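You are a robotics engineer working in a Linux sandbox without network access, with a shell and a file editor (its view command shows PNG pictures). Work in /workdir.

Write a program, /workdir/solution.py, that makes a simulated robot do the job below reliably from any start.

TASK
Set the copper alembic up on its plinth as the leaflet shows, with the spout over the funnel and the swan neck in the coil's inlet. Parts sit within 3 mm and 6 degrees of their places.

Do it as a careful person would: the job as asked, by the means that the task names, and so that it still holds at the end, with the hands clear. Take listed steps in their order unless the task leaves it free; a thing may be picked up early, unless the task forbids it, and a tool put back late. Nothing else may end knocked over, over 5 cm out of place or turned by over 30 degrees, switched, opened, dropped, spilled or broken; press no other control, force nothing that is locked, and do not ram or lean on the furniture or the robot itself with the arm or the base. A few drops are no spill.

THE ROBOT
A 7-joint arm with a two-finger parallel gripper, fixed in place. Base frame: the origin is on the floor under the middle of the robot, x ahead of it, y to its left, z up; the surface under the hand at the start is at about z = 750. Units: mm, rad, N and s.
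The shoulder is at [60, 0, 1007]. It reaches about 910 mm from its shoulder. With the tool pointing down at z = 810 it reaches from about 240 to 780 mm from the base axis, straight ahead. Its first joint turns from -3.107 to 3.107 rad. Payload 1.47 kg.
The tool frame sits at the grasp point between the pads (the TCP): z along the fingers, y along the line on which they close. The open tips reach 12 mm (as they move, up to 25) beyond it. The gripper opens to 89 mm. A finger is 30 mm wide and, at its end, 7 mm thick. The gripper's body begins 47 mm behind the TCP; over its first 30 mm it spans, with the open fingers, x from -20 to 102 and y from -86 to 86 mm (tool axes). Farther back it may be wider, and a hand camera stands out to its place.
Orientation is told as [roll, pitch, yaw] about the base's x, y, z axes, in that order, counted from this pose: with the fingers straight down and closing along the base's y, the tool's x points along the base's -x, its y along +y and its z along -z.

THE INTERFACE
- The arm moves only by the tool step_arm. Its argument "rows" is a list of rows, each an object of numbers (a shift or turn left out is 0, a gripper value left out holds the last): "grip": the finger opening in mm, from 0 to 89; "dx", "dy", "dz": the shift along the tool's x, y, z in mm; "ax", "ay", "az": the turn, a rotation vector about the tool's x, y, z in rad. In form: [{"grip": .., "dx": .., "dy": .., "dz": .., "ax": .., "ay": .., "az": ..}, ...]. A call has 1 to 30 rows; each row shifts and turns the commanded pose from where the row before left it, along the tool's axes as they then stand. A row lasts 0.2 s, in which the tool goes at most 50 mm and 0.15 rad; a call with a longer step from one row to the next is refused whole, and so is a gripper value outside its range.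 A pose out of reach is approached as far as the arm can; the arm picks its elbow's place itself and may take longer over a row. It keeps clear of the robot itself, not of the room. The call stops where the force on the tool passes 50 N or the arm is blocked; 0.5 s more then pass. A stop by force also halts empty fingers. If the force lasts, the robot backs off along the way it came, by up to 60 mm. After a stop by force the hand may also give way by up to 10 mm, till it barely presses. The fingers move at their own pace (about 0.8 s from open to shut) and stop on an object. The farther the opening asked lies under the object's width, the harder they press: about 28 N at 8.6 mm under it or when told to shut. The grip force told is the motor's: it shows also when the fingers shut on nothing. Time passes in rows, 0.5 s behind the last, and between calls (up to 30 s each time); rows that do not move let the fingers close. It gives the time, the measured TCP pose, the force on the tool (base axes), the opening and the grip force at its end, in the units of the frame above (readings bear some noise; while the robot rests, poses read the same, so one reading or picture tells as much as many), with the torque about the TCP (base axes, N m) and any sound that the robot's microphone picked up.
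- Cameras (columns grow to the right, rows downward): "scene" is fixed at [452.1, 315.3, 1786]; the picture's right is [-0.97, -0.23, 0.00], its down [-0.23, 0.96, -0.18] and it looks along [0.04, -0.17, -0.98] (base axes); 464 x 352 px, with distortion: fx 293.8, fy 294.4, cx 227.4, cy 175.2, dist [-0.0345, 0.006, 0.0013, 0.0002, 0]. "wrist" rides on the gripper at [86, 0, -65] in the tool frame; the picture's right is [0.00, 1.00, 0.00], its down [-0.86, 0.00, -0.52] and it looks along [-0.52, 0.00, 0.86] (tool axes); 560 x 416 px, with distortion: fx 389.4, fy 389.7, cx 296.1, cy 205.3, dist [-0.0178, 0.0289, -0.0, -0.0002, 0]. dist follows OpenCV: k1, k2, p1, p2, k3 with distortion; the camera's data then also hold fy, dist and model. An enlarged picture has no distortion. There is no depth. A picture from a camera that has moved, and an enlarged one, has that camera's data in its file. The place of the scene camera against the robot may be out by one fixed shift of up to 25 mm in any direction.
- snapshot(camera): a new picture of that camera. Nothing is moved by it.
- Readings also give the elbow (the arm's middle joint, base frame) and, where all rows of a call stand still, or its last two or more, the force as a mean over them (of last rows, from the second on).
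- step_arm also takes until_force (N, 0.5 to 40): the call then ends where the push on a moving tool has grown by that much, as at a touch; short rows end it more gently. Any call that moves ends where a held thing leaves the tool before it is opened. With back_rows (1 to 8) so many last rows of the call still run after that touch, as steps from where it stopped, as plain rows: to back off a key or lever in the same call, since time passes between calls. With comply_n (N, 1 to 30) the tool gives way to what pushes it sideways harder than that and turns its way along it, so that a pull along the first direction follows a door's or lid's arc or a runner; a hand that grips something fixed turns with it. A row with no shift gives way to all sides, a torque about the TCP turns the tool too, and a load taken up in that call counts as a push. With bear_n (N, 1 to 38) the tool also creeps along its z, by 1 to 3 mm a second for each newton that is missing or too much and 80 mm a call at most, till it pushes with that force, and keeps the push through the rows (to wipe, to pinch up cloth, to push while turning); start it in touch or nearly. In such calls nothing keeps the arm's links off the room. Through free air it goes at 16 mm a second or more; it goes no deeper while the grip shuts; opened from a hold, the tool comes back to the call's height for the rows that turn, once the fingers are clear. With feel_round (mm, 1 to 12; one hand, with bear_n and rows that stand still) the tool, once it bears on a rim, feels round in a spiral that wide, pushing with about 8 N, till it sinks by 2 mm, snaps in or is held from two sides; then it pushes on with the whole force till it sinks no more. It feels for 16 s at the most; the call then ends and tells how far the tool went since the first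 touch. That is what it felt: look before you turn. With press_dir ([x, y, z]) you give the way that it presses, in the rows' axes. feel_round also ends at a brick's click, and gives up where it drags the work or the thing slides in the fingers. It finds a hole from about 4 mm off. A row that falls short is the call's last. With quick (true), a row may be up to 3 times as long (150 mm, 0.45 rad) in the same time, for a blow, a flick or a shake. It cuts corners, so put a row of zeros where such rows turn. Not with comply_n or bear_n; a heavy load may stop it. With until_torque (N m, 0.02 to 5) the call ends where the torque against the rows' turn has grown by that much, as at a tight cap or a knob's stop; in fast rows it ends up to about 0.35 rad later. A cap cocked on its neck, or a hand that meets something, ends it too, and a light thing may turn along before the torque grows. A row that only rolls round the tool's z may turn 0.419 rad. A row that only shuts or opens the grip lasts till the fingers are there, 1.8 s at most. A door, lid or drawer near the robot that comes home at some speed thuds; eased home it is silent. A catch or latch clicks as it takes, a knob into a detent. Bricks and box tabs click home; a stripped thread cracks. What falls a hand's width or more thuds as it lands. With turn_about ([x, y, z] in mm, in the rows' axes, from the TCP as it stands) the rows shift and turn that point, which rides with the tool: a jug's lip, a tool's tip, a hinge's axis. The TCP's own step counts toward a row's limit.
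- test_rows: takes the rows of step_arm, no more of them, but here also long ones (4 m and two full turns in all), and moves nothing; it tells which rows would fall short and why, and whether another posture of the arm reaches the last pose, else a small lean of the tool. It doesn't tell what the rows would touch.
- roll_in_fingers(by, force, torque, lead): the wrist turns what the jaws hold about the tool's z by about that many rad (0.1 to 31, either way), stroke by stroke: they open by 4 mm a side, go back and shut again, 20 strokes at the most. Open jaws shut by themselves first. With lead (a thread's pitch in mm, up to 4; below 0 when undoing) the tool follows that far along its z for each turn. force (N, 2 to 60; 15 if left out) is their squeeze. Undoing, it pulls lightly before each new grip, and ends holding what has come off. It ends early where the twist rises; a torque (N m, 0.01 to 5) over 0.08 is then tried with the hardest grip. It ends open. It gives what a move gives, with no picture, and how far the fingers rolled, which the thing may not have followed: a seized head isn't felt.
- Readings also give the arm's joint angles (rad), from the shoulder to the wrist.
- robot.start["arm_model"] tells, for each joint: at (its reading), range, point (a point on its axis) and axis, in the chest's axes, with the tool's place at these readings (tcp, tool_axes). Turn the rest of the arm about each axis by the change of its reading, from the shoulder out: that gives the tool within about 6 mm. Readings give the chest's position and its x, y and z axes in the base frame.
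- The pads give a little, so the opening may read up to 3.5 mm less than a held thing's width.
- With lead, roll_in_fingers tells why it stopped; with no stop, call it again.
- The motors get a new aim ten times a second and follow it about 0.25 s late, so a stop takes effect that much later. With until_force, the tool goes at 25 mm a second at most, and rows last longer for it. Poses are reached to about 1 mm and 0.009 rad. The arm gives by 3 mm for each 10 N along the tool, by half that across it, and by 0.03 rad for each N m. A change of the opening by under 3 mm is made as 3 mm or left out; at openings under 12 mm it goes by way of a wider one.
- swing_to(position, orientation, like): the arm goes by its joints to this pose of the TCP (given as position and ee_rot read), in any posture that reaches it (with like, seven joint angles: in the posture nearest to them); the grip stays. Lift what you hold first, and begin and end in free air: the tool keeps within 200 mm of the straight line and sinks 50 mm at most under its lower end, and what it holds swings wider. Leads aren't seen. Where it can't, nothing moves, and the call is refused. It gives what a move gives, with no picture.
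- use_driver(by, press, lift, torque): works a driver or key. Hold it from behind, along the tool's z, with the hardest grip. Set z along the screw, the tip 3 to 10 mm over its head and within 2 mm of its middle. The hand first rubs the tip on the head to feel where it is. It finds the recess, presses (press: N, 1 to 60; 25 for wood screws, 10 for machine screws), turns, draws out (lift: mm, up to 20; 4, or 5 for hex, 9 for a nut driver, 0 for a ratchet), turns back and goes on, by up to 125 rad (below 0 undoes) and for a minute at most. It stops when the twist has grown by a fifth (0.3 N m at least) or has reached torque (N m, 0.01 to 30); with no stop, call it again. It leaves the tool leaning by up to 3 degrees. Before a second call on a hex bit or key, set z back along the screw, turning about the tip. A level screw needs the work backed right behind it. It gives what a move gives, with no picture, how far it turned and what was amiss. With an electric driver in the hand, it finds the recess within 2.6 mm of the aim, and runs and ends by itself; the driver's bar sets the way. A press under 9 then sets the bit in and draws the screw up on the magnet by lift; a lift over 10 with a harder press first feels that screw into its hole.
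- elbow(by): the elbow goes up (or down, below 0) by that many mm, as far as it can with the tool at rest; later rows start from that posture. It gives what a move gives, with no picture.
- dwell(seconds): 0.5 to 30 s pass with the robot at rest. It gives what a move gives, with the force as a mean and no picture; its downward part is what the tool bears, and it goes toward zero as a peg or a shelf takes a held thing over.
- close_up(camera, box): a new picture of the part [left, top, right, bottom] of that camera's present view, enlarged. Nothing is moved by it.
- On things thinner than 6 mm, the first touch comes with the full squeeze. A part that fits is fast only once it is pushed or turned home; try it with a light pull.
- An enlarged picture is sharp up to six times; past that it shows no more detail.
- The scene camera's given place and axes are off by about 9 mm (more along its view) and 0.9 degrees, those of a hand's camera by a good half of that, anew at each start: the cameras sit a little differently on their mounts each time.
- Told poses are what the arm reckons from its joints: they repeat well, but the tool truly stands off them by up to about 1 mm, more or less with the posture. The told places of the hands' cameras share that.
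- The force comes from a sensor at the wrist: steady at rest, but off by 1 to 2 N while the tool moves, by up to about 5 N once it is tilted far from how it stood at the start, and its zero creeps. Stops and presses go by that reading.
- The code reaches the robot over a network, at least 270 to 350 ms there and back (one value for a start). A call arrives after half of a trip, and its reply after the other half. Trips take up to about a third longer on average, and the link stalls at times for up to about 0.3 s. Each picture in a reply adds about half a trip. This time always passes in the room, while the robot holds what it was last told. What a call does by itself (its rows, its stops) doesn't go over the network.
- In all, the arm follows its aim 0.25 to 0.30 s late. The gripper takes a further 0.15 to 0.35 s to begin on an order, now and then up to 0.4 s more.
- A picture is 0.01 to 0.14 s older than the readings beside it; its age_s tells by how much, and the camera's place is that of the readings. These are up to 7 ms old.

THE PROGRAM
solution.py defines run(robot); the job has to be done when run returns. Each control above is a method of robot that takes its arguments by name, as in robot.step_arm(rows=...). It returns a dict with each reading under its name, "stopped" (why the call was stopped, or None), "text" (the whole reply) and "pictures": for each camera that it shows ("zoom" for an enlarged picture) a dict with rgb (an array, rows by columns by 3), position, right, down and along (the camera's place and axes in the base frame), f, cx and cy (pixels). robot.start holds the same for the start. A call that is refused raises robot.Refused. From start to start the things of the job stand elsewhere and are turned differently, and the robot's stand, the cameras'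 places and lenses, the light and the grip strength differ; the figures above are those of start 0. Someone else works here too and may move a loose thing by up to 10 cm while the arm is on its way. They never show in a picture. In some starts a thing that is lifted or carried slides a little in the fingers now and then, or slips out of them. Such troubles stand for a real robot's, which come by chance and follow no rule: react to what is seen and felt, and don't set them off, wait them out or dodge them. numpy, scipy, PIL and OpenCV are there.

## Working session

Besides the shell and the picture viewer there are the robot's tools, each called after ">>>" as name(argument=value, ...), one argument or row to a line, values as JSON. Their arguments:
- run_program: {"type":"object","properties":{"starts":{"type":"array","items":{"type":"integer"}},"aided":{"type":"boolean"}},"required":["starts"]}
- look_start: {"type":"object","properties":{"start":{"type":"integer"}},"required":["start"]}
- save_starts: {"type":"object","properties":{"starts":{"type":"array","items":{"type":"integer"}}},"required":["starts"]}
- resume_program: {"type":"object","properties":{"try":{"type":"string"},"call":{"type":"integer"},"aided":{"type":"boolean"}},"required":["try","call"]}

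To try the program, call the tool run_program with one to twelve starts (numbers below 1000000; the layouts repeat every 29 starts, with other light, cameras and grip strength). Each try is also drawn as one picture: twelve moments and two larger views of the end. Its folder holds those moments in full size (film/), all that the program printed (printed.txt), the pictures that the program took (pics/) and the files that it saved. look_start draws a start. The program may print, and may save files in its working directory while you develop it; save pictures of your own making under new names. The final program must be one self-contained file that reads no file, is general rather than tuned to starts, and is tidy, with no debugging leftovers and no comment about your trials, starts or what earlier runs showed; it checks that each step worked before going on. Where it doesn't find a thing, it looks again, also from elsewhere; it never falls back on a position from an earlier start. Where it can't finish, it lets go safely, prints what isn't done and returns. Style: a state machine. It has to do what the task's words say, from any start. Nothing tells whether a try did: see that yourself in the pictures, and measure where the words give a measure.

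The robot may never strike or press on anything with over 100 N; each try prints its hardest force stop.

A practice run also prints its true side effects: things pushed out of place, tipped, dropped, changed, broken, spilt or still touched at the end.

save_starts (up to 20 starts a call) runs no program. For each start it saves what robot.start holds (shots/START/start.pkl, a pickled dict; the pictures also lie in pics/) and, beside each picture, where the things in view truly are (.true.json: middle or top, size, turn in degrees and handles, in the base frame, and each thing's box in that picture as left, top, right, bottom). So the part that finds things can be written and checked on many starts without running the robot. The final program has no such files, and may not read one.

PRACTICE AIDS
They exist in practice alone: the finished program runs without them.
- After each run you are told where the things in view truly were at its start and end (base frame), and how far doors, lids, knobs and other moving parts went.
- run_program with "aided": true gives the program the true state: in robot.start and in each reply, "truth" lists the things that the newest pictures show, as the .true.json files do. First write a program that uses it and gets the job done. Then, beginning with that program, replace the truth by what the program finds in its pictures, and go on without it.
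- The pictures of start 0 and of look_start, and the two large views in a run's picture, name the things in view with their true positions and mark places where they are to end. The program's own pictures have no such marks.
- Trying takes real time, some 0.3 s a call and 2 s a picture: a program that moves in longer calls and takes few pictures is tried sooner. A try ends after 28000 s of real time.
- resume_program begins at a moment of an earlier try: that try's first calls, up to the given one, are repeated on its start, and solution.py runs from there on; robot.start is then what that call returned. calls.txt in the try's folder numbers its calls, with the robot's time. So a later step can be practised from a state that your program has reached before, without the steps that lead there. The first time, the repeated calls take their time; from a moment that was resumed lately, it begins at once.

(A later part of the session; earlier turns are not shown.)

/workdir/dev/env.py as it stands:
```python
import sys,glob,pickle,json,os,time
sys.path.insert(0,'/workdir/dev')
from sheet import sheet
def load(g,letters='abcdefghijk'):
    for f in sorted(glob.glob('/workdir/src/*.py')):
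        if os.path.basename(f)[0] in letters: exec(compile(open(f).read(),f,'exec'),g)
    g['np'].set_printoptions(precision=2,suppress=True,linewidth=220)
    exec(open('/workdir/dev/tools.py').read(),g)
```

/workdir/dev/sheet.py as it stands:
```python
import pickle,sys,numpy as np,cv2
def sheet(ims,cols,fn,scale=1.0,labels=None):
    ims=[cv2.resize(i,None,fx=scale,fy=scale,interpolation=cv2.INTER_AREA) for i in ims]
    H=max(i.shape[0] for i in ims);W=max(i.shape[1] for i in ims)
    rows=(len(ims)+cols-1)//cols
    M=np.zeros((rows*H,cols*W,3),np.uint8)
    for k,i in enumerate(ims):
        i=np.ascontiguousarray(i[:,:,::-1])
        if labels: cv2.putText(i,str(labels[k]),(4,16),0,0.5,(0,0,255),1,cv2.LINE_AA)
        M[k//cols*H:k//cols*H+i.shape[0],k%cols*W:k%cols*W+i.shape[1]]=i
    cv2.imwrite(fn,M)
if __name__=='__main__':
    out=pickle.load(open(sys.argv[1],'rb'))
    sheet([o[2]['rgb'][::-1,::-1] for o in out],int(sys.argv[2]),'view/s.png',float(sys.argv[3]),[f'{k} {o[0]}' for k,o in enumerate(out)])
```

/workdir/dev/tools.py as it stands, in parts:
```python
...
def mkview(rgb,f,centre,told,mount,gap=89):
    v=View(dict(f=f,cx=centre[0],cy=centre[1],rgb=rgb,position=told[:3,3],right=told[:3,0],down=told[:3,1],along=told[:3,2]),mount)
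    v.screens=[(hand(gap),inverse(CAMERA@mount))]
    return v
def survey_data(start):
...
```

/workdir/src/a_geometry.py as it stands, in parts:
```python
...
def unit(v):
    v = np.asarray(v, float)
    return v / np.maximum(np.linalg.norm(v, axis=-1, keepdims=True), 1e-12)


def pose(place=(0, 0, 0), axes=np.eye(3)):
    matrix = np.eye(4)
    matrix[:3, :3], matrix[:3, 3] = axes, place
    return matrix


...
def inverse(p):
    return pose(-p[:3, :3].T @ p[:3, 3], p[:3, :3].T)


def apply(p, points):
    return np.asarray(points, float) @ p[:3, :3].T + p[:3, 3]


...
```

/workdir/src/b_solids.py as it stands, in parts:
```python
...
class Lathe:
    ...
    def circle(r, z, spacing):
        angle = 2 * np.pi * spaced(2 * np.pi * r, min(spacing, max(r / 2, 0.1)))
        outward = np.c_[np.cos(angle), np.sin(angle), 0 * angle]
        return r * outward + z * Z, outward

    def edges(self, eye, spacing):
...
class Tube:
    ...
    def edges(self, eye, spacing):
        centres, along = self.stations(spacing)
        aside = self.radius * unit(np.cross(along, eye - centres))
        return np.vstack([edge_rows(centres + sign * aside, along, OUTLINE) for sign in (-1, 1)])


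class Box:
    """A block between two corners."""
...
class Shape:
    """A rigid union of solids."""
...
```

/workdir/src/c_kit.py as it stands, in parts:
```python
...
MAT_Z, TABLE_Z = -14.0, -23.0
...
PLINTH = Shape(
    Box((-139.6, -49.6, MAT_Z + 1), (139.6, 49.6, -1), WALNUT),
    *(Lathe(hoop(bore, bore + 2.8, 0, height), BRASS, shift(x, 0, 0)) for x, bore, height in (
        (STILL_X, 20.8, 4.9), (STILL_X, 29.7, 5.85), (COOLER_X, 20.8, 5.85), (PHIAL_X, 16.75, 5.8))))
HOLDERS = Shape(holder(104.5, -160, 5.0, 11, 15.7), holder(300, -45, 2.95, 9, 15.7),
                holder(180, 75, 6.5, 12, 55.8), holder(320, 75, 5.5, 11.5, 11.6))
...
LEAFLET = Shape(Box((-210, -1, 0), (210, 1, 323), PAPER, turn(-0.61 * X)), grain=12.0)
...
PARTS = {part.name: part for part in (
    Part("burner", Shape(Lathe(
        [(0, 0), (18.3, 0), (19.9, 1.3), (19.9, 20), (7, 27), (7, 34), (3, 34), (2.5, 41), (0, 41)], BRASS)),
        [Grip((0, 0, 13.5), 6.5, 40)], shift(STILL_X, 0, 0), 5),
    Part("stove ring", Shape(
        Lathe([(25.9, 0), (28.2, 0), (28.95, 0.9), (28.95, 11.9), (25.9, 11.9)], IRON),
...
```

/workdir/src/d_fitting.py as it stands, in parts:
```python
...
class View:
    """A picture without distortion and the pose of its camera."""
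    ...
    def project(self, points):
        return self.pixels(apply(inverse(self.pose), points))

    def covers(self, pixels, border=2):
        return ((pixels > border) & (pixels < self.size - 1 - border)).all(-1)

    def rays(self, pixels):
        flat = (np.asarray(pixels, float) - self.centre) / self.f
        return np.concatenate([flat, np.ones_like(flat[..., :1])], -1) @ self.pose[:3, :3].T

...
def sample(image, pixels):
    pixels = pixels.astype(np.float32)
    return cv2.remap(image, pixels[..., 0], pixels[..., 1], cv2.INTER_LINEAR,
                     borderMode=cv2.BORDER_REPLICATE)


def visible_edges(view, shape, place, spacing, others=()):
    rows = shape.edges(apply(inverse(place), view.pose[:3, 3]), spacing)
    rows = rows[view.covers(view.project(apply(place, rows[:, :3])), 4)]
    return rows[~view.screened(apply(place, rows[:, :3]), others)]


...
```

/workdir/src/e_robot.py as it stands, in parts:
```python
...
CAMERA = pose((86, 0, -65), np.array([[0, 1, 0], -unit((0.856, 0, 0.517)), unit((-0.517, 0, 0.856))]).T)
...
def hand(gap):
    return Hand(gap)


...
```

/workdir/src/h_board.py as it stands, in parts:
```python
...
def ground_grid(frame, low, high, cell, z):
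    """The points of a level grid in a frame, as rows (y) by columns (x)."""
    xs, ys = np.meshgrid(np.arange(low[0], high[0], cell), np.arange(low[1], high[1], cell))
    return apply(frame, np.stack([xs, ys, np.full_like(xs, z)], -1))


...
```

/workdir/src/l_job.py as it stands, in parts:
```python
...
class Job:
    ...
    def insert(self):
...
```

```bash
cd /workdir && cut -c1-230 runs/012_start1/log.txt; tail -22 runs/012_start4/log.txt | cut -c1-420
```

```text
   0.0 c   0 FIND_PLINTH 
   5.9 c   1 SURVEY 
  23.8 c   1    elbow q3 -0.374 -> -0.374
  28.7 c   1    elbow q3 -0.325 -> -0.325
  40.8 c   2    elbow q3 0.429 -> 0.154
  48.8 c   2    elbow q3 -0.885 -> -0.41
  53.1 c   2    elbow q3 -0.375 -> -0.375
  61.7 c   6    fit0 leaflet         leaflet     v[6, 7, 8, 9, 10, 11, 12, 13] sup 0.81 n 1730 d[2.38 3.66 0.04] r[0.02 0.01 0.28] sd[0.18 0.23 0.1 ] [0.06 0.06 0.07]
  61.7 c  57    mount [ 3.77  3.83 -8.29] plinth [553.54  -0.23 772.57] missing [] {}
  61.7 c  57 CHOOSE 
  61.7 c  57 INSPECT burner
 100.6 c  57    elbow q3 -0.969 -> -0.798
 100.6 c  57    fit1 refit           burner      v[14, 15] sup 0.74 n  520 d[-0.16 -0.2   1.31] r[0.79 0.71 0.  ] sd[0.14 0.15 0.29] [0.69 0.65 5.73]
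 100.6 c  58    plan cost 4.2 w40 lean 0>0 src[650.83 126.72 758.9 ] tilt 0 dst[553.55  89.77 772.52] tcp[ 0.    0.   34.39]
 100.6 c  58 GRASP burner
 108.2 c  58    fit2 refit           burner      v[16] sup 0.77 n  264 d[-0.12  0.29 -0.16] r[-0.11  0.08  0.  ] sd[0.31 0.16 0.42] [0.44 0.47 0.86]
 110.2 c  58    feel touched=False left[ 0.27 -0.78  0.68] df[0.  0.1 0. ] dt[-0.03  0.   -0.01] None
 112.7 c  58    feel touched=False left[0.04 0.08 0.08] df[ 0.1 -0.2 -0.3] dt[0.04 0.01 0.  ] None
 114.8 c  58    grip 0 gap 38.8 force 27.3 f[-0.7  0.1 -0.1] dz 0.1 q[ 0.33  0.66 -0.15  1.63  0.12  0.86 -0.13]
 116.8 c  58    fit3 look_at_load    burner      v[17] sup 0.78 n  201 d[-0.13  0.18  0.28] r[-0.16  0.04  0.  ] sd[0.49 0.15 0.48] [0.49 0.66 1.15]
 116.8 c  58 CARRY burner
 119.5 c  59 INSERT burner
 119.5 c  59    fit4 look_at_load    burner      v[18] sup 0.68 n  202 d[-0.02  0.01  0.06] r[ 0.07  0.02 -0.  ] sd[0.38 0.14 0.38] [0.41 0.6  0.57]
 119.5 c  59    fit5 apparent_target plinth      v[18] sup 0.67 n 1013 d[-0.63 -0.09 -0.4 ] r[ 0.01 -0.01  0.11] sd[0.09 0.07 0.19] [0.05 0.06 0.07]
 122.5 c  59    fit6 look_at_load    burner      v[19] sup 0.74 n  202 d[0.02 0.01 0.  ] r[-0.01  0.05 -0.  ] sd[0.26 0.13 0.27] [0.25 0.43 0.29]
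 122.5 c  59    fit7 apparent_target plinth      v[18, 19] sup 0.67 n 1800 d[-0.63 -0.15 -0.42] r[ 0.   -0.01  0.11] sd[0.07 0.05 0.16] [0.05 0.06 0.06]
 128.1 c  59    feel touched=True left[0.58 0.04 3.66] df[ 0.1 -0.2  0.8] dt[0.04 0.   0.  ] stopped in row 12: the force on the tool changed by as much as was asked; the commanded pose now lies on the row's line, as far along as 
 128.1 c  59 RELEASE burner
 129.6 c  59    grip 52.0 gap 51.7 force 0.0 f[-0.2 -0.1 -0.3] dz 0.0 q[ 0.33  0.34 -0.16  2.11  0.1   0.7  -0.16]
 132.1 c  59    fit8 refit           burner      v[20] sup 0.74 n  264 d[ 0.09 -0.13  0.39] r[-0.22  0.22  0.  ] sd[0.4  0.16 0.6 ] [0.52 0.6  1.15]
 132.1 c  59    placed off[ 0.29 -0.02  0.39] misfit[0.28 0.39 0.31]
 132.1 c  59 CHOOSE burner
 132.1 c  59 INSPECT stove ring
 145.6 c  59    elbow q3 1.07 -> 0.408
 145.6 c  59    fit9 refit           stove ring  v[21, 22] sup 0.69 n 2199 d[0.14 0.17 1.07] r[  0.12   0.13 -17.28] sd[0.07 0.07 0.14] [0.19 0.2  0.26]
 145.6 c  60    plan cost 3.4 w58 lean 10>10 src[399.73 283.   758.77] tilt 0 dst[553.55  89.77 772.52] tcp[-2.12  0.   58.05]
 145.6 c  60 GRASP stove ring
 153.7 c  60    elbow q3 0.26 -> 0.26
 153.7 c  60    fit10 refit           stove ring  v[23] sup 0.55 n 1137 d[-0.27 -0.6  -0.36] r[ 0.14 -0.05 -0.19] sd[0.17 0.16 0.24] [0.22 0.22 0.68]
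 155.8 c  60    feel touched=False left[ 0.91 -0.15  0.41] df[-0.3  0.   0.2] dt[ 0.   -0.04  0.01] None
 158.3 c  60    feel touched=False left[ 0.44 -0.08  0.35] df[ 0.1 -0.3  0. ] dt[ 0.04 -0.01  0.  ] None
 160.6 c  60    grip 0 gap 58.0 force 26.9 f[ 0.2  0.2 -0.4] dz -0.8 q[ 0.46  0.27  0.25  2.15 -0.1   0.91  0.01]
 162.7 c  60    fit11 look_at_load    stove ring  v[24] sup 0.47 n 1038 d[ 0.07  0.39 -0.49] r[ 0.38 -0.05  0.08] sd[0.15 0.12 0.17] [0.22 0.16 0.63]
 162.7 c  60 CARRY stove ring
 166.7 c  60 INSERT stove ring
 166.7 c  61    fit12 look_at_load    stove ring  v[25] sup 0.47 n 1038 d[ 0.04 -0.03  0.01] r[-0.05 -0.07 -0.04] sd[0.14 0.11 0.17] [0.2  0.15 0.51]
 166.7 c  61    fit13 apparent_target plinth      v[25] sup 0.62 n 1423 d[-0.79  0.03 -0.39] r[ 0.01 -0.04  0.09] sd[0.1  0.07 0.18] [0.05 0.06 0.06]
 170.3 c  61    fit14 look_at_load    stove ring  v[26] sup 0.46 n 1037 d[0.01 0.03 0.04] r[-0.02  0.06 -0.01] sd[0.13 0.1  0.16] [0.16 0.15 0.26]
 170.3 c  61    fit15 apparent_target plinth      v[25, 26] sup 0.61 n 2340 d[-0.93 -0.03 -0.4 ] r[ 0.01 -0.06  0.13] sd[0.07 0.05 0.14] [0.05 0.05 0.05]
 175.9 c  61    feel touched=True left[1.07 0.17 3.44] df[0.1 0.2 0.8] dt[-0.08  0.01  0.  ] stopped in row 12: the force on the tool changed by as much as was asked; the commanded pose now lies on the row's line, as far along as 
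 175.9 c  61 RELEASE stove ring
 177.4 c  61    grip 70.0 gap 70.0 force 0.0 f[ 0.3  0.2 -0.2] dz 0.0 q[ 0.16  0.41  0.03  1.89 -0.03  1.02 -0.07]
 179.9 c  61    fit16 refit           stove ring  v[27] sup 0.51 n  996 d[ 0.11 -0.01 -0.4 ] r[ 0.16 -0.14  0.16] sd[0.27 0.12 0.29] [0.28 0.27 0.73]
 179.9 c  61    placed off[-0.49  0.19 -0.4 ] misfit[0.42 0.4  0.21]
 179.9 c  61 CHOOSE stove ring
 179.9 c  61 INSPECT boiler
 185.8 c  61    elbow q3 0.426 -> 0.426
 192.0 c  61    fit17 refit           boiler      v[28, 29] sup 0.70 n 1258 d[ 0.16 -0.57  1.16] r[-0.16  0.    0.05] sd[0.12 0.12 0.17] [0.25 0.26 5.73]
 192.0 c  62    plan cost 3.4 w49 lean 0>0 src[517.72 346.13 758.77] tilt 0 dst[553.58  89.79 819.52] tcp[ 0.    0.   74.77]
 192.0 c  62 GRASP boiler
 199.9 c  62    elbow q3 0.284 -> 0.284
 199.9 c  62    fit18 refit           boiler      v[30] sup 0.77 n  620 d[-0.22 -0.35 -0.65] r[-0.08 -0.04  0.  ] sd[0.19 0.14 0.28] [0.25 0.26 0.86]
 201.9 c  62    feel touched=False left[-0.61  0.31  0.41] df[-0.2 -0.3  0. ] dt[ 0.05 -0.02  0.  ] None
 204.4 c  62    feel touched=False left[-0.27  0.38  0.41] df[ 0.   0.  -0.1] dt[-0.01  0.    0.  ] None
 206.5 c  62    grip 0 gap 47.3 force 26.8 f[0.  0.3 2.3] dz 0.9 q[ 0.41  0.51  0.28  1.77 -0.16  0.89  0.22]
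 208.6 c  62    fit19 look_at_load    boiler      v[31] sup 0.80 n  477 d[0.4  0.19 0.97] r[-0.07  0.2   0.  ] sd[0.18 0.13 0.2 ] [0.22 0.2  1.15]
 208.6 c  62 CARRY boiler
 212.4 c  62 INSERT boiler
 212.4 c  62    fit20 look_at_load    boiler      v[32] sup 0.79 n  475 d[ 0.01  0.03 -0.02] r[0.02 0.14 0.  ] sd[0.17 0.13 0.2 ] [0.21 0.2  0.57]
 212.4 c  63    fit21 apparent_target stove ring  v[32] sup 0.37 n  310 d[ 1.69 -0.04  0.31] r[ 0.03 -0.15 -0.01] sd[0.21 0.15 0.64] [0.22 0.2  0.55]
 215.3 c  63    fit22 look_at_load    boiler      v[33] sup 0.79 n  475 d[-0.02  0.01  0.03] r[-0.02 -0.04  0.  ] sd[0.16 0.11 0.17] [0.17 0.19 0.29]
 215.3 c  63    fit23 apparent_target stove ring  v[32, 33] sup 0.28 n  681 d[3.72 2.02 0.4 ] r[-0.01 -0.04  0.02] sd[0.18 0.11 0.62] [0.2  0.18 0.55]
 219.8 c  63    feel touched=True left[0.02 0.08 7.92] df[-0.4  0.1  1.5] dt[-0.04 -0.07  0.  ] stopped in row 8: the force on the tool changed by as much as was asked; the commanded pose now lies on the row's line, as far along a
 219.8 c  63    !! Setback('the boiler stands 4.9 mm short')
 219.8 c  63 GIVE_UP boiler
 219.8 c  63 END
 133.1 c  60    placed off[-0.97 -0.29  0.21] misfit[0.94 0.21 0.08]
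 133.1 c  60 CHOOSE burner
 133.1 c  60 INSPECT stove ring
 140.5 c  60    elbow q3 1.086 -> 0.782
 146.2 c  60    fit9 refit           stove ring  v[21, 22] sup 0.60 n 2222 d[ 0.13 -0.21  0.07] r[-0.16  0.47  0.79] sd[0.07 0.07 0.15] [0.2  0.21 0.35]
 146.2 c  61    plan cost 3.5 w58 lean 16>0 src[530.64 375.09 757.44] tilt 16 dst[703.22  90.52 772.92] tcp[ 0.    0.   58.23]
 146.2 c  61 GRASP stove ring
 150.8 c  61    STOP time_s: 150.8
position: [493.3, 379.4, 870.1]
ee_rot: [0.665, 0.592, -2.185]
ft_force: [-0.2, -0.8, 0.4]
torque: [0.05, 0.09, 0.04]
finger_gap: 69.9
gripper_force: 0.0
joint angles: [0.874, 0.293, -0.021, 2.145, -1.494, 0.602, 1.379]
elbow: [146.9, 102.9, 1271.8]
joints allow a turn about the tool's z of: [1.571, -4.363]
chest position: [0.2, -0.1, 1007.0]
chest axes: [[1.0, 0.0, 0.0], [0.0, 1.0, 
 150.8 c  61    !! Setback('the arm stopped: stopped in row 4: the force on the tool passed its limit at 50 N (the readings are from after the stop); the commanded pose is now the measured one')
 150.8 c  61 GIVE_UP stove ring
 150.8 c  61 END
```

```bash
cd /workdir && cat > dev/show.py <<'EOF'
"""python dev/show.py RUNDIR cols scale item...   item: fN (fit N on its last view), fN:k, vN (plain view)"""
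import sys; sys.path.insert(0,'/workdir/dev')
from env import *; load(globals(),'abcdefghi')
SH={n:p.shape for n,p in PARTS.items()};SH.update(plinth=PLINTH,holders=HOLDERS,leaflet=LEAFLET)
def loadrun(d):
    return pickle.load(open(glob.glob(f'/workdir/runs/{d}*/out.pkl')[0] if not os.path.exists(f'/workdir/runs/{d}/out.pkl') else f'/workdir/runs/{d}/out.pkl','rb'))
def getview(O,n,p=None,screens=()):
    j,f,c,told=O['views'][n]
    v=mkview(cv2.imdecode(j,1),f,c,told,O['mount'])
    if p is not None: v.pose=p;v.screens=[(SH[s] if isinstance(s,str) else hand(round(s)),q) for s,q in screens]
    return v
def fitviews(O,k): return [getview(O,*x) for x in O['fits'][k]['views']]
def overlay(v,shape,place,others=(),im=None,col=(0,255,0)):
    im=np.ascontiguousarray(v.rgb.copy() if im is None else im)
    rows=visible_edges(v,shape,place,1.5,others)
    for u,w in zip(v.project(apply(place,rows[:,:3])),rows[:,6]):
        cv2.circle(im,(int(round(u[0]*8)),int(round(u[1]*8))),7,col if w>.6 else (0,160,255),-1,cv2.LINE_AA,3)
    return im
if __name__=='__main__':
    O=loadrun(sys.argv[1]);ims=[];lab=[]
    for it in sys.argv[4:]:
        if it[0]=='v': ims.append(getview(O,int(it[1:])).rgb)
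        else:
            k,_,j=it[1:].partition(':');F=O['fits'][int(k)];v=fitviews(O,int(k))[int(j or -1)]
            ims.append(overlay(v,SH[F['name']],F['place'],[(SH[s],p) for s,p in F['others'] if s in SH]))
        lab.append(it)
    sheet(ims,int(sys.argv[2]),'view/a.png',float(sys.argv[3]),lab)
EOF
python dev/show.py 012_start1 3 1 f9 f14 f16 f20 f21 f23; cat runs/012_start4/calls.txt | tail -8; ls runs/012_start4/film
```

```text
58 138.9 s step_arm
59 140.5 s elbow
60 142.4 s step_arm
61 142.7 s snapshot
62 146.2 s step_arm
63 146.6 s snapshot
64 149.2 s step_arm
65 150.8 s step_arm
00_0s.png
01_12s.png
02_24s.png
03_36s.png
04_42s.png
05_55s.png
06_91s.png
07_106s.png
08_111s.png
09_129s.png
10_139s.png
11_151s.png
```

View /workdir/view/a.png

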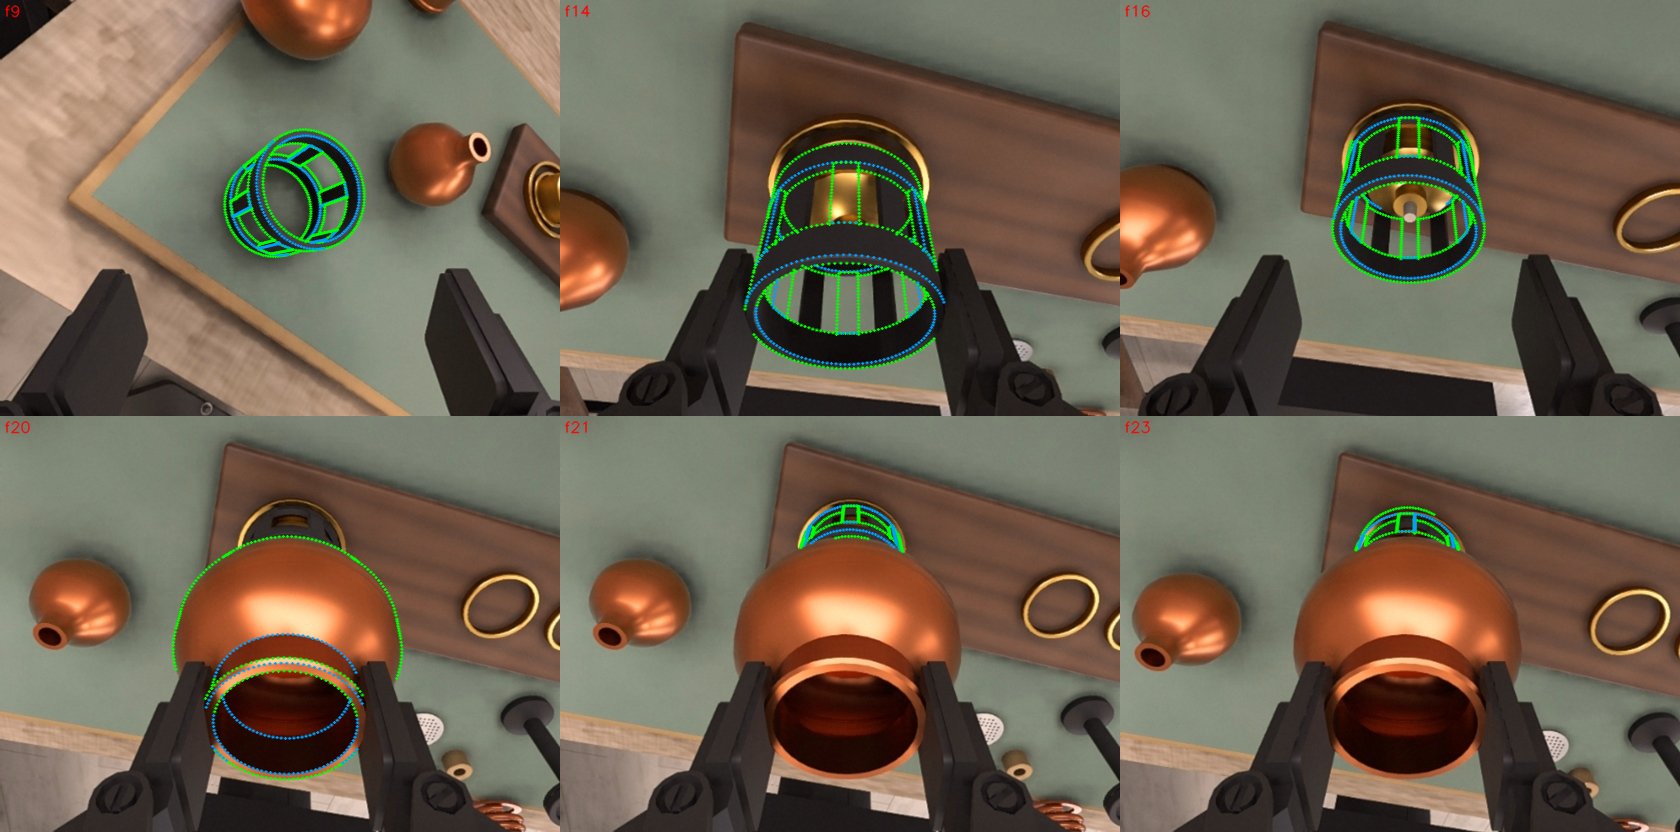

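View /workdir/runs/012_start4/film.png

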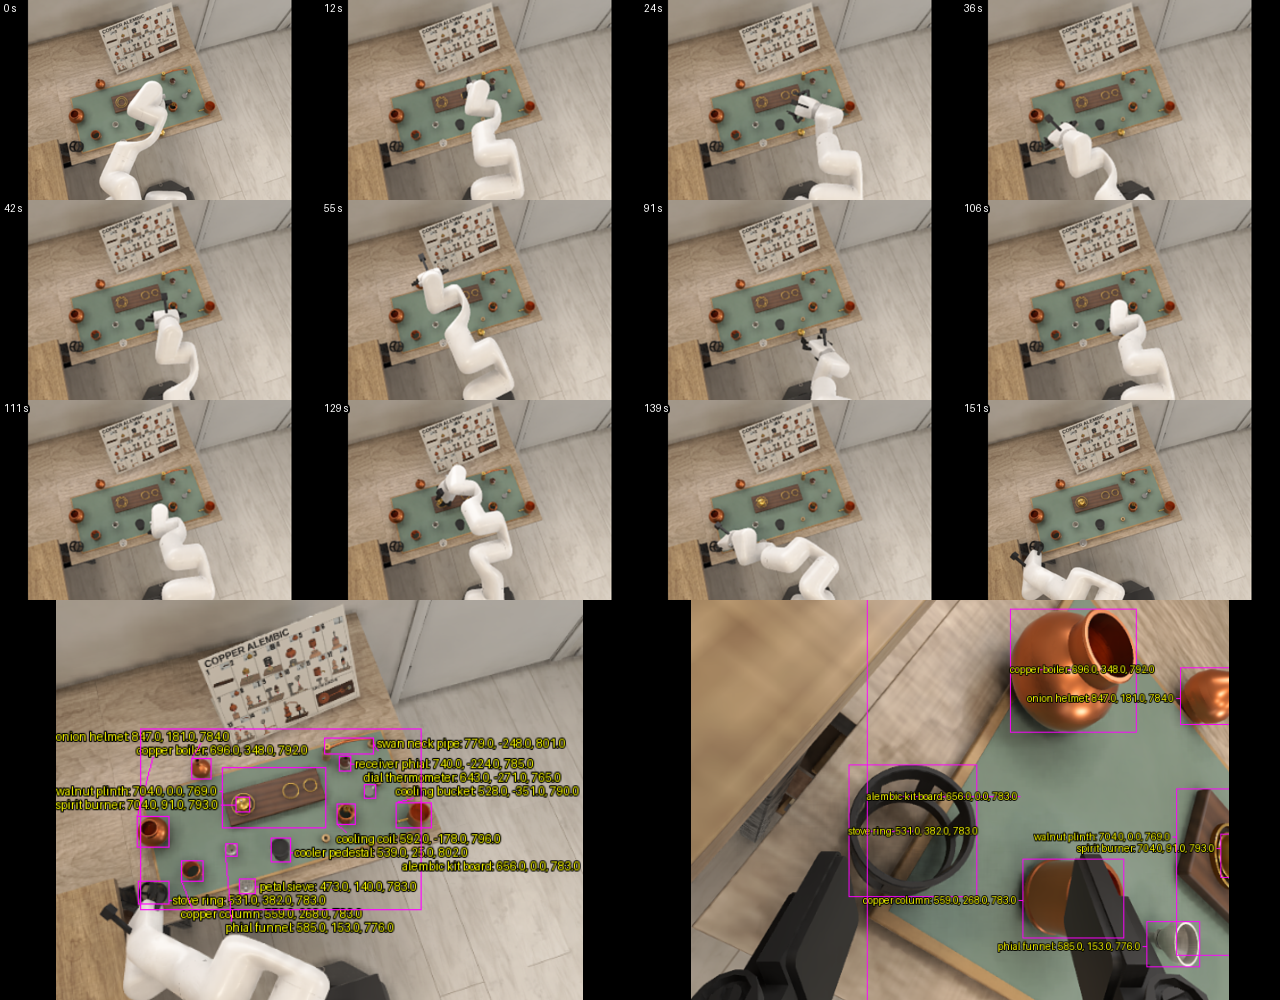

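```bash
cd /workdir && python - <<'EOF'
import sys; sys.path.insert(0,'dev')
from show import *
O=loadrun('012_start4')
ims=[cv2.imread('runs/012_start4/film/11_151s.png')[:,:,::-1],cv2.imread('shots/4/pics/000_scene.png')[:,:,::-1]]
ims=[cv2.resize(i,(560,416)) for i in ims]+[getview(O,n).rgb for n in (0,6,13,21,22)]
sheet(ims,3,'view/a.png',1)
for n in (21,22): print(np.round(O['views'][n][3]@inverse(CAMERA),2))
EOF
grep -n "STOP" -A22 runs/012_start4/log.txt | tail -8; ls runs/012_start4/pics | tail -3
```

```text
[[  0.82   0.53   0.21 522.4 ]
 [  0.33  -0.74   0.59 325.7 ]
 [  0.47  -0.41  -0.78 873.73]
 [  0.     0.     0.     1.  ]]
[[  0.45   0.5    0.74 462.38]
 [  0.65  -0.75   0.11 379.65]
 [  0.61   0.44  -0.66 862.56]
 [  0.     0.     0.     1.  ]]
45-joint angles: [0.874, 0.293, -0.021, 2.145, -1.494, 0.602, 1.379]
46-elbow: [146.9, 102.9, 1271.8]
47-joints allow a turn about the tool's z of: [1.571, -4.363]
48-chest position: [0.2, -0.1, 1007.0]
49-chest axes: [[1.0, 0.0, 0.0], [0.0, 1.0, 
50- 150.8 c  61    !! Setback('the arm stopped: stopped in row 4: the force on the tool passed its limit at 50 N (the readings are from after the stop); the commanded pose is now the measured one')
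51- 150.8 c  61 GIVE_UP stove ring
52- 150.8 c  61 END
076_wrist.png
079_wrist.json
079_wrist.png
```

View /workdir/view/a.png

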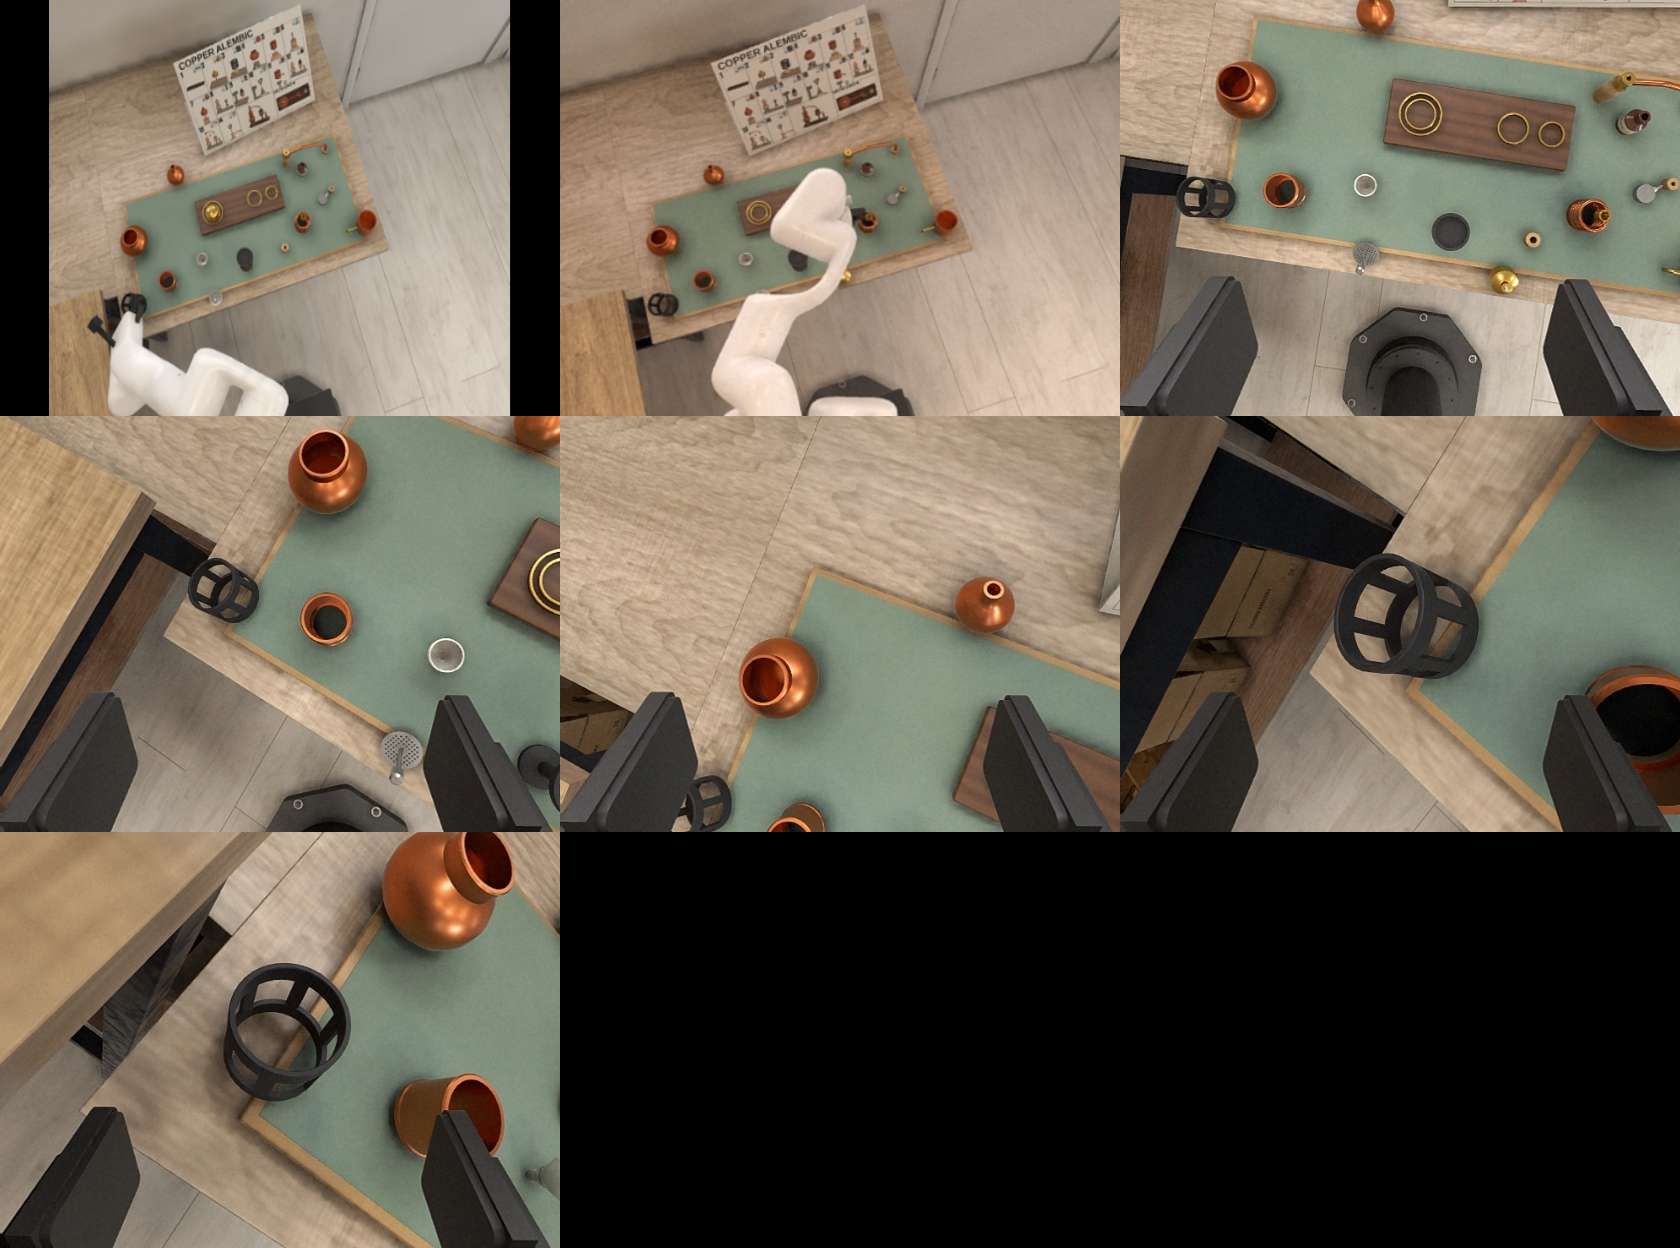

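```bash
cd /workdir && python - <<'EOF'
import sys; sys.path.insert(0,'dev')
from show import *
L=pickle.load(open('dev/layouts.pkl','rb'))
ims=[]
for k in range(29):
    st=pickle.load(open(f'shots/{k}/start.pkl','rb'))
    v=View(st['pictures']['scene']);board=L[k][0]
    g=ground_grid(board,(-1000,-1000),(800,600),6,TABLE_Z)[::-1]
    px=v.project(g);im=(sample(v.rgb,px)*v.covers(px)[...,None]).astype(np.uint8)
    b=apply(inverse(board),(0,0,0));cv2.circle(im,(int((b[0]+1000)/6),int((600-b[1])/6)),4,(255,0,0),-1)
    ims.append(im)
sheet(ims,6,'view/a.png',1,list(range(29)))
EOF
```

```text
(no output)
```

View /workdir/view/a.png

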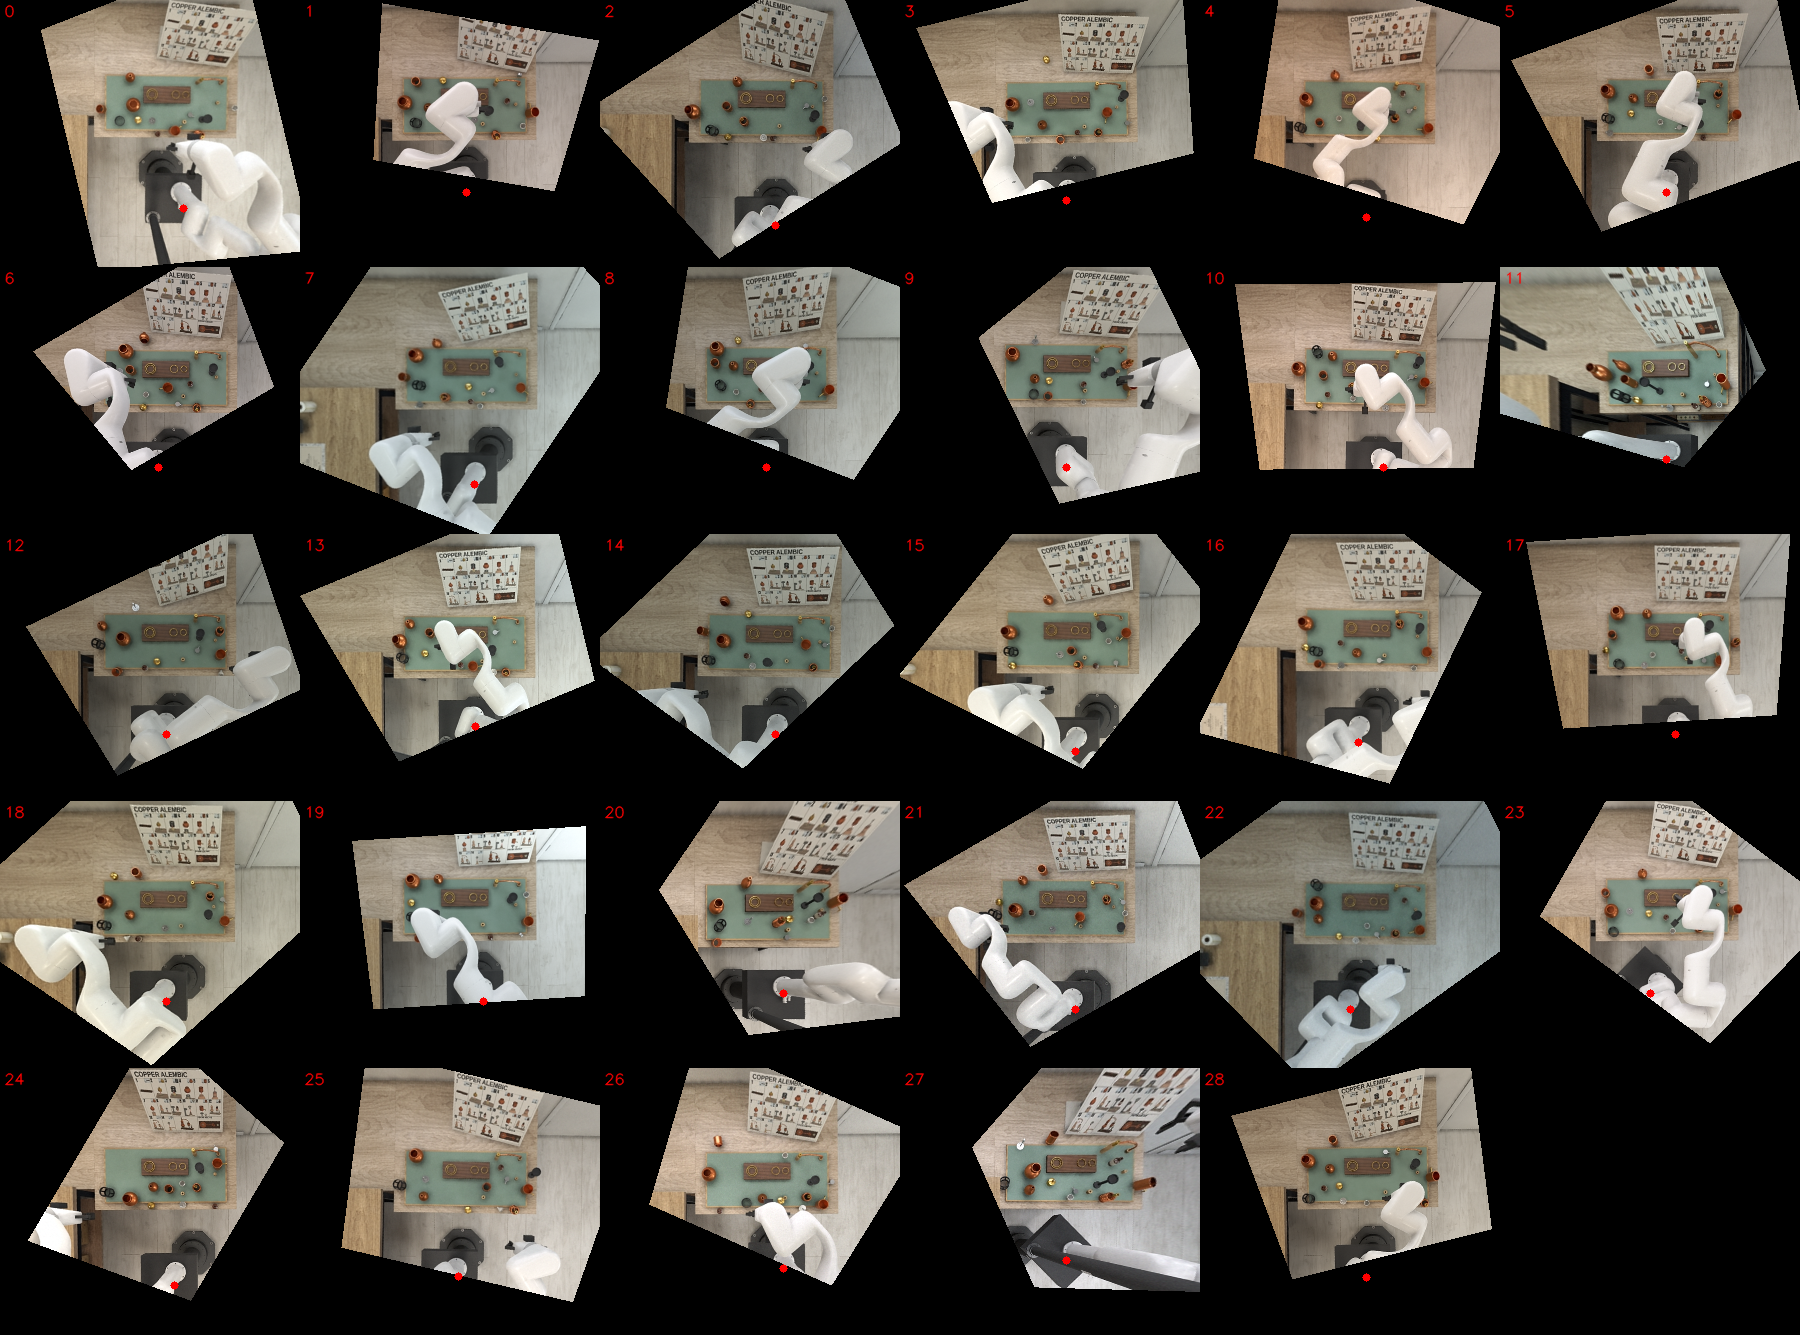

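```bash
cd /workdir && python - <<'EOF'
import sys; sys.path.insert(0,'dev')
from show import *
O=loadrun('012_start4');board=O['scene'][0]
def tri(obs):
    A=np.zeros((3,3));b=np.zeros(3)
    for n,u in obs:
        v=getview(O,n);d=unit(v.rays(u));P=np.eye(3)-np.outer(d,d);A+=P;b+=P@v.pose[:3,3]
    p=np.linalg.solve(A,b);return apply(inverse(board),p),[getview(O,n).project(p)-u for n,u in obs]
print(tri([(6,(141,76)),(21,(95,0))]))
# plane sweep of the bench's top edge: point on edge in view 6 against line in views 21/22
for z in range(60,220,20):
    out=[]
    for n,us in ((6,[(141,76),(0,248)]),(22,[(243,0),(0,258)]),(21,[(95,0),(0,180)]),(0,[(8,5)])):
        v=getview(O,n);c=apply(inverse(board),v.pose[:3,3])
        for u in us:
            d=board[:3,:3].T@v.rays(u);out.append(np.round((c+d*(z-c[2])/d[2])[:2]))
    print(z,*out)
ims=[cv2.resize(cv2.imread(f'shots/{k}/pics/000_scene.png')[:,:,::-1],None,fx=1.3,fy=1.3) for k in (11,20,27,7,22,16)]
sheet(ims,3,'view/a.png',1)
EOF
```

```text
(array([-467.42, -133.36,   89.9 ]), [array([-0.05,  3.18]), array([-0.79, -8.14])])
60 [-493. -127.] [-533. -353.] [-455. -137.] [-450. -261.] [-509. -139.] [-519. -256.] [-503.   71.]
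80 [-477. -130.] [-515. -342.] [-450. -155.] [-447. -260.] [-480. -137.] [-488. -236.] [-486.   63.]
100 [-461. -132.] [-496. -332.] [-446. -172.] [-443. -259.] [-450. -135.] [-457. -217.] [-470.   54.]
120 [-445. -134.] [-478. -321.] [-441. -190.] [-439. -257.] [-420. -132.] [-426. -197.] [-454.   46.]
140 [-429. -137.] [-459. -310.] [-437. -208.] [-435. -256.] [-391. -130.] [-395. -178.] [-437.   38.]
160 [-412. -139.] [-441. -300.] [-432. -226.] [-431. -255.] [-361. -128.] [-364. -158.] [-421.   29.]
180 [-396. -141.] [-422. -289.] [-428. -244.] [-427. -254.] [-331. -125.] [-333. -139.] [-405.   21.]
200 [-380. -144.] [-404. -278.] [-423. -261.] [-423. -253.] [-302. -123.] [-301. -119.] [-388.   13.]
```

View /workdir/view/a.png

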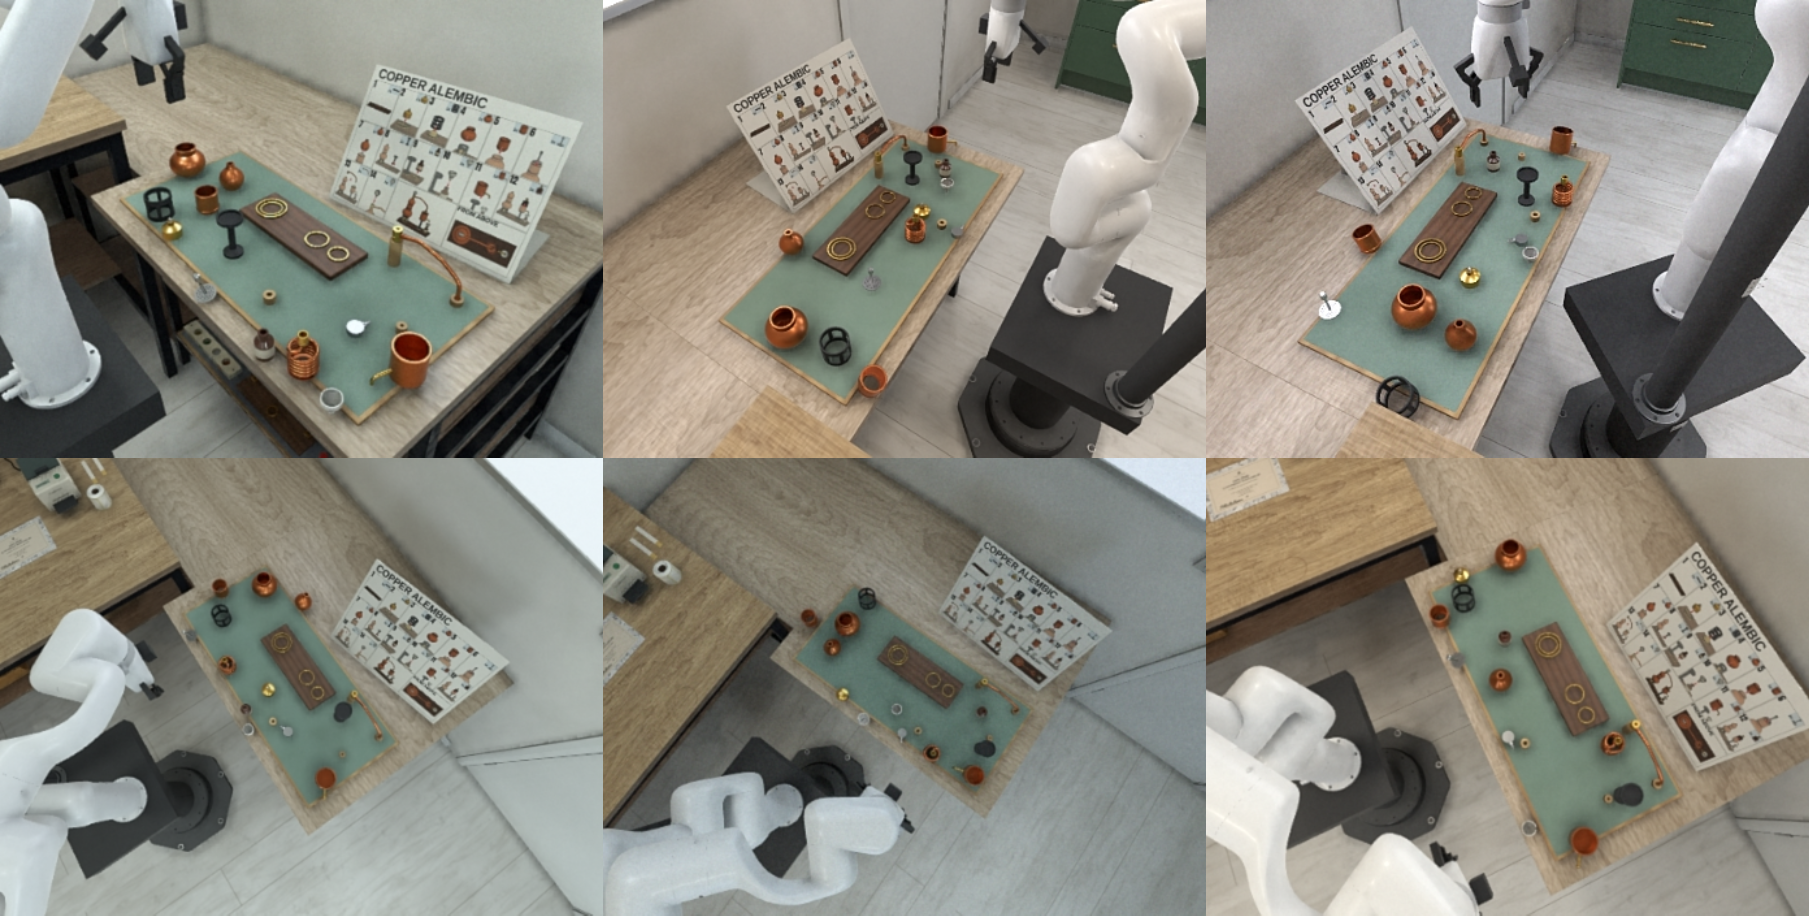

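```bash
cd /workdir && python - <<'EOF'
import sys; sys.path.insert(0,'dev')
from show import *
B=Shape(Box((-1100,-1200,90),(-440,-132,127)),grain=30)
ims=[]
for s in (116,118,120,122,130,143,135,141,142):
    V,board,truth,log=survey_data(s)
    for v in (V['survey'][0],):
        rows=B.edges(apply(inverse(board),v.pose[:3,3]),3);p=apply(board,rows[:,:3]);p=p[apply(inverse(v.pose),p)[:,2]>20]
        im=v.rgb.copy()
        for u in v.project(p):
            if v.covers(u): cv2.circle(im,tuple(map(int,u)),1,(0,255,0),-1)
        ims.append(im)
sheet(ims,3,'view/a.png',.9)
EOF
```

```text
(no output)
```

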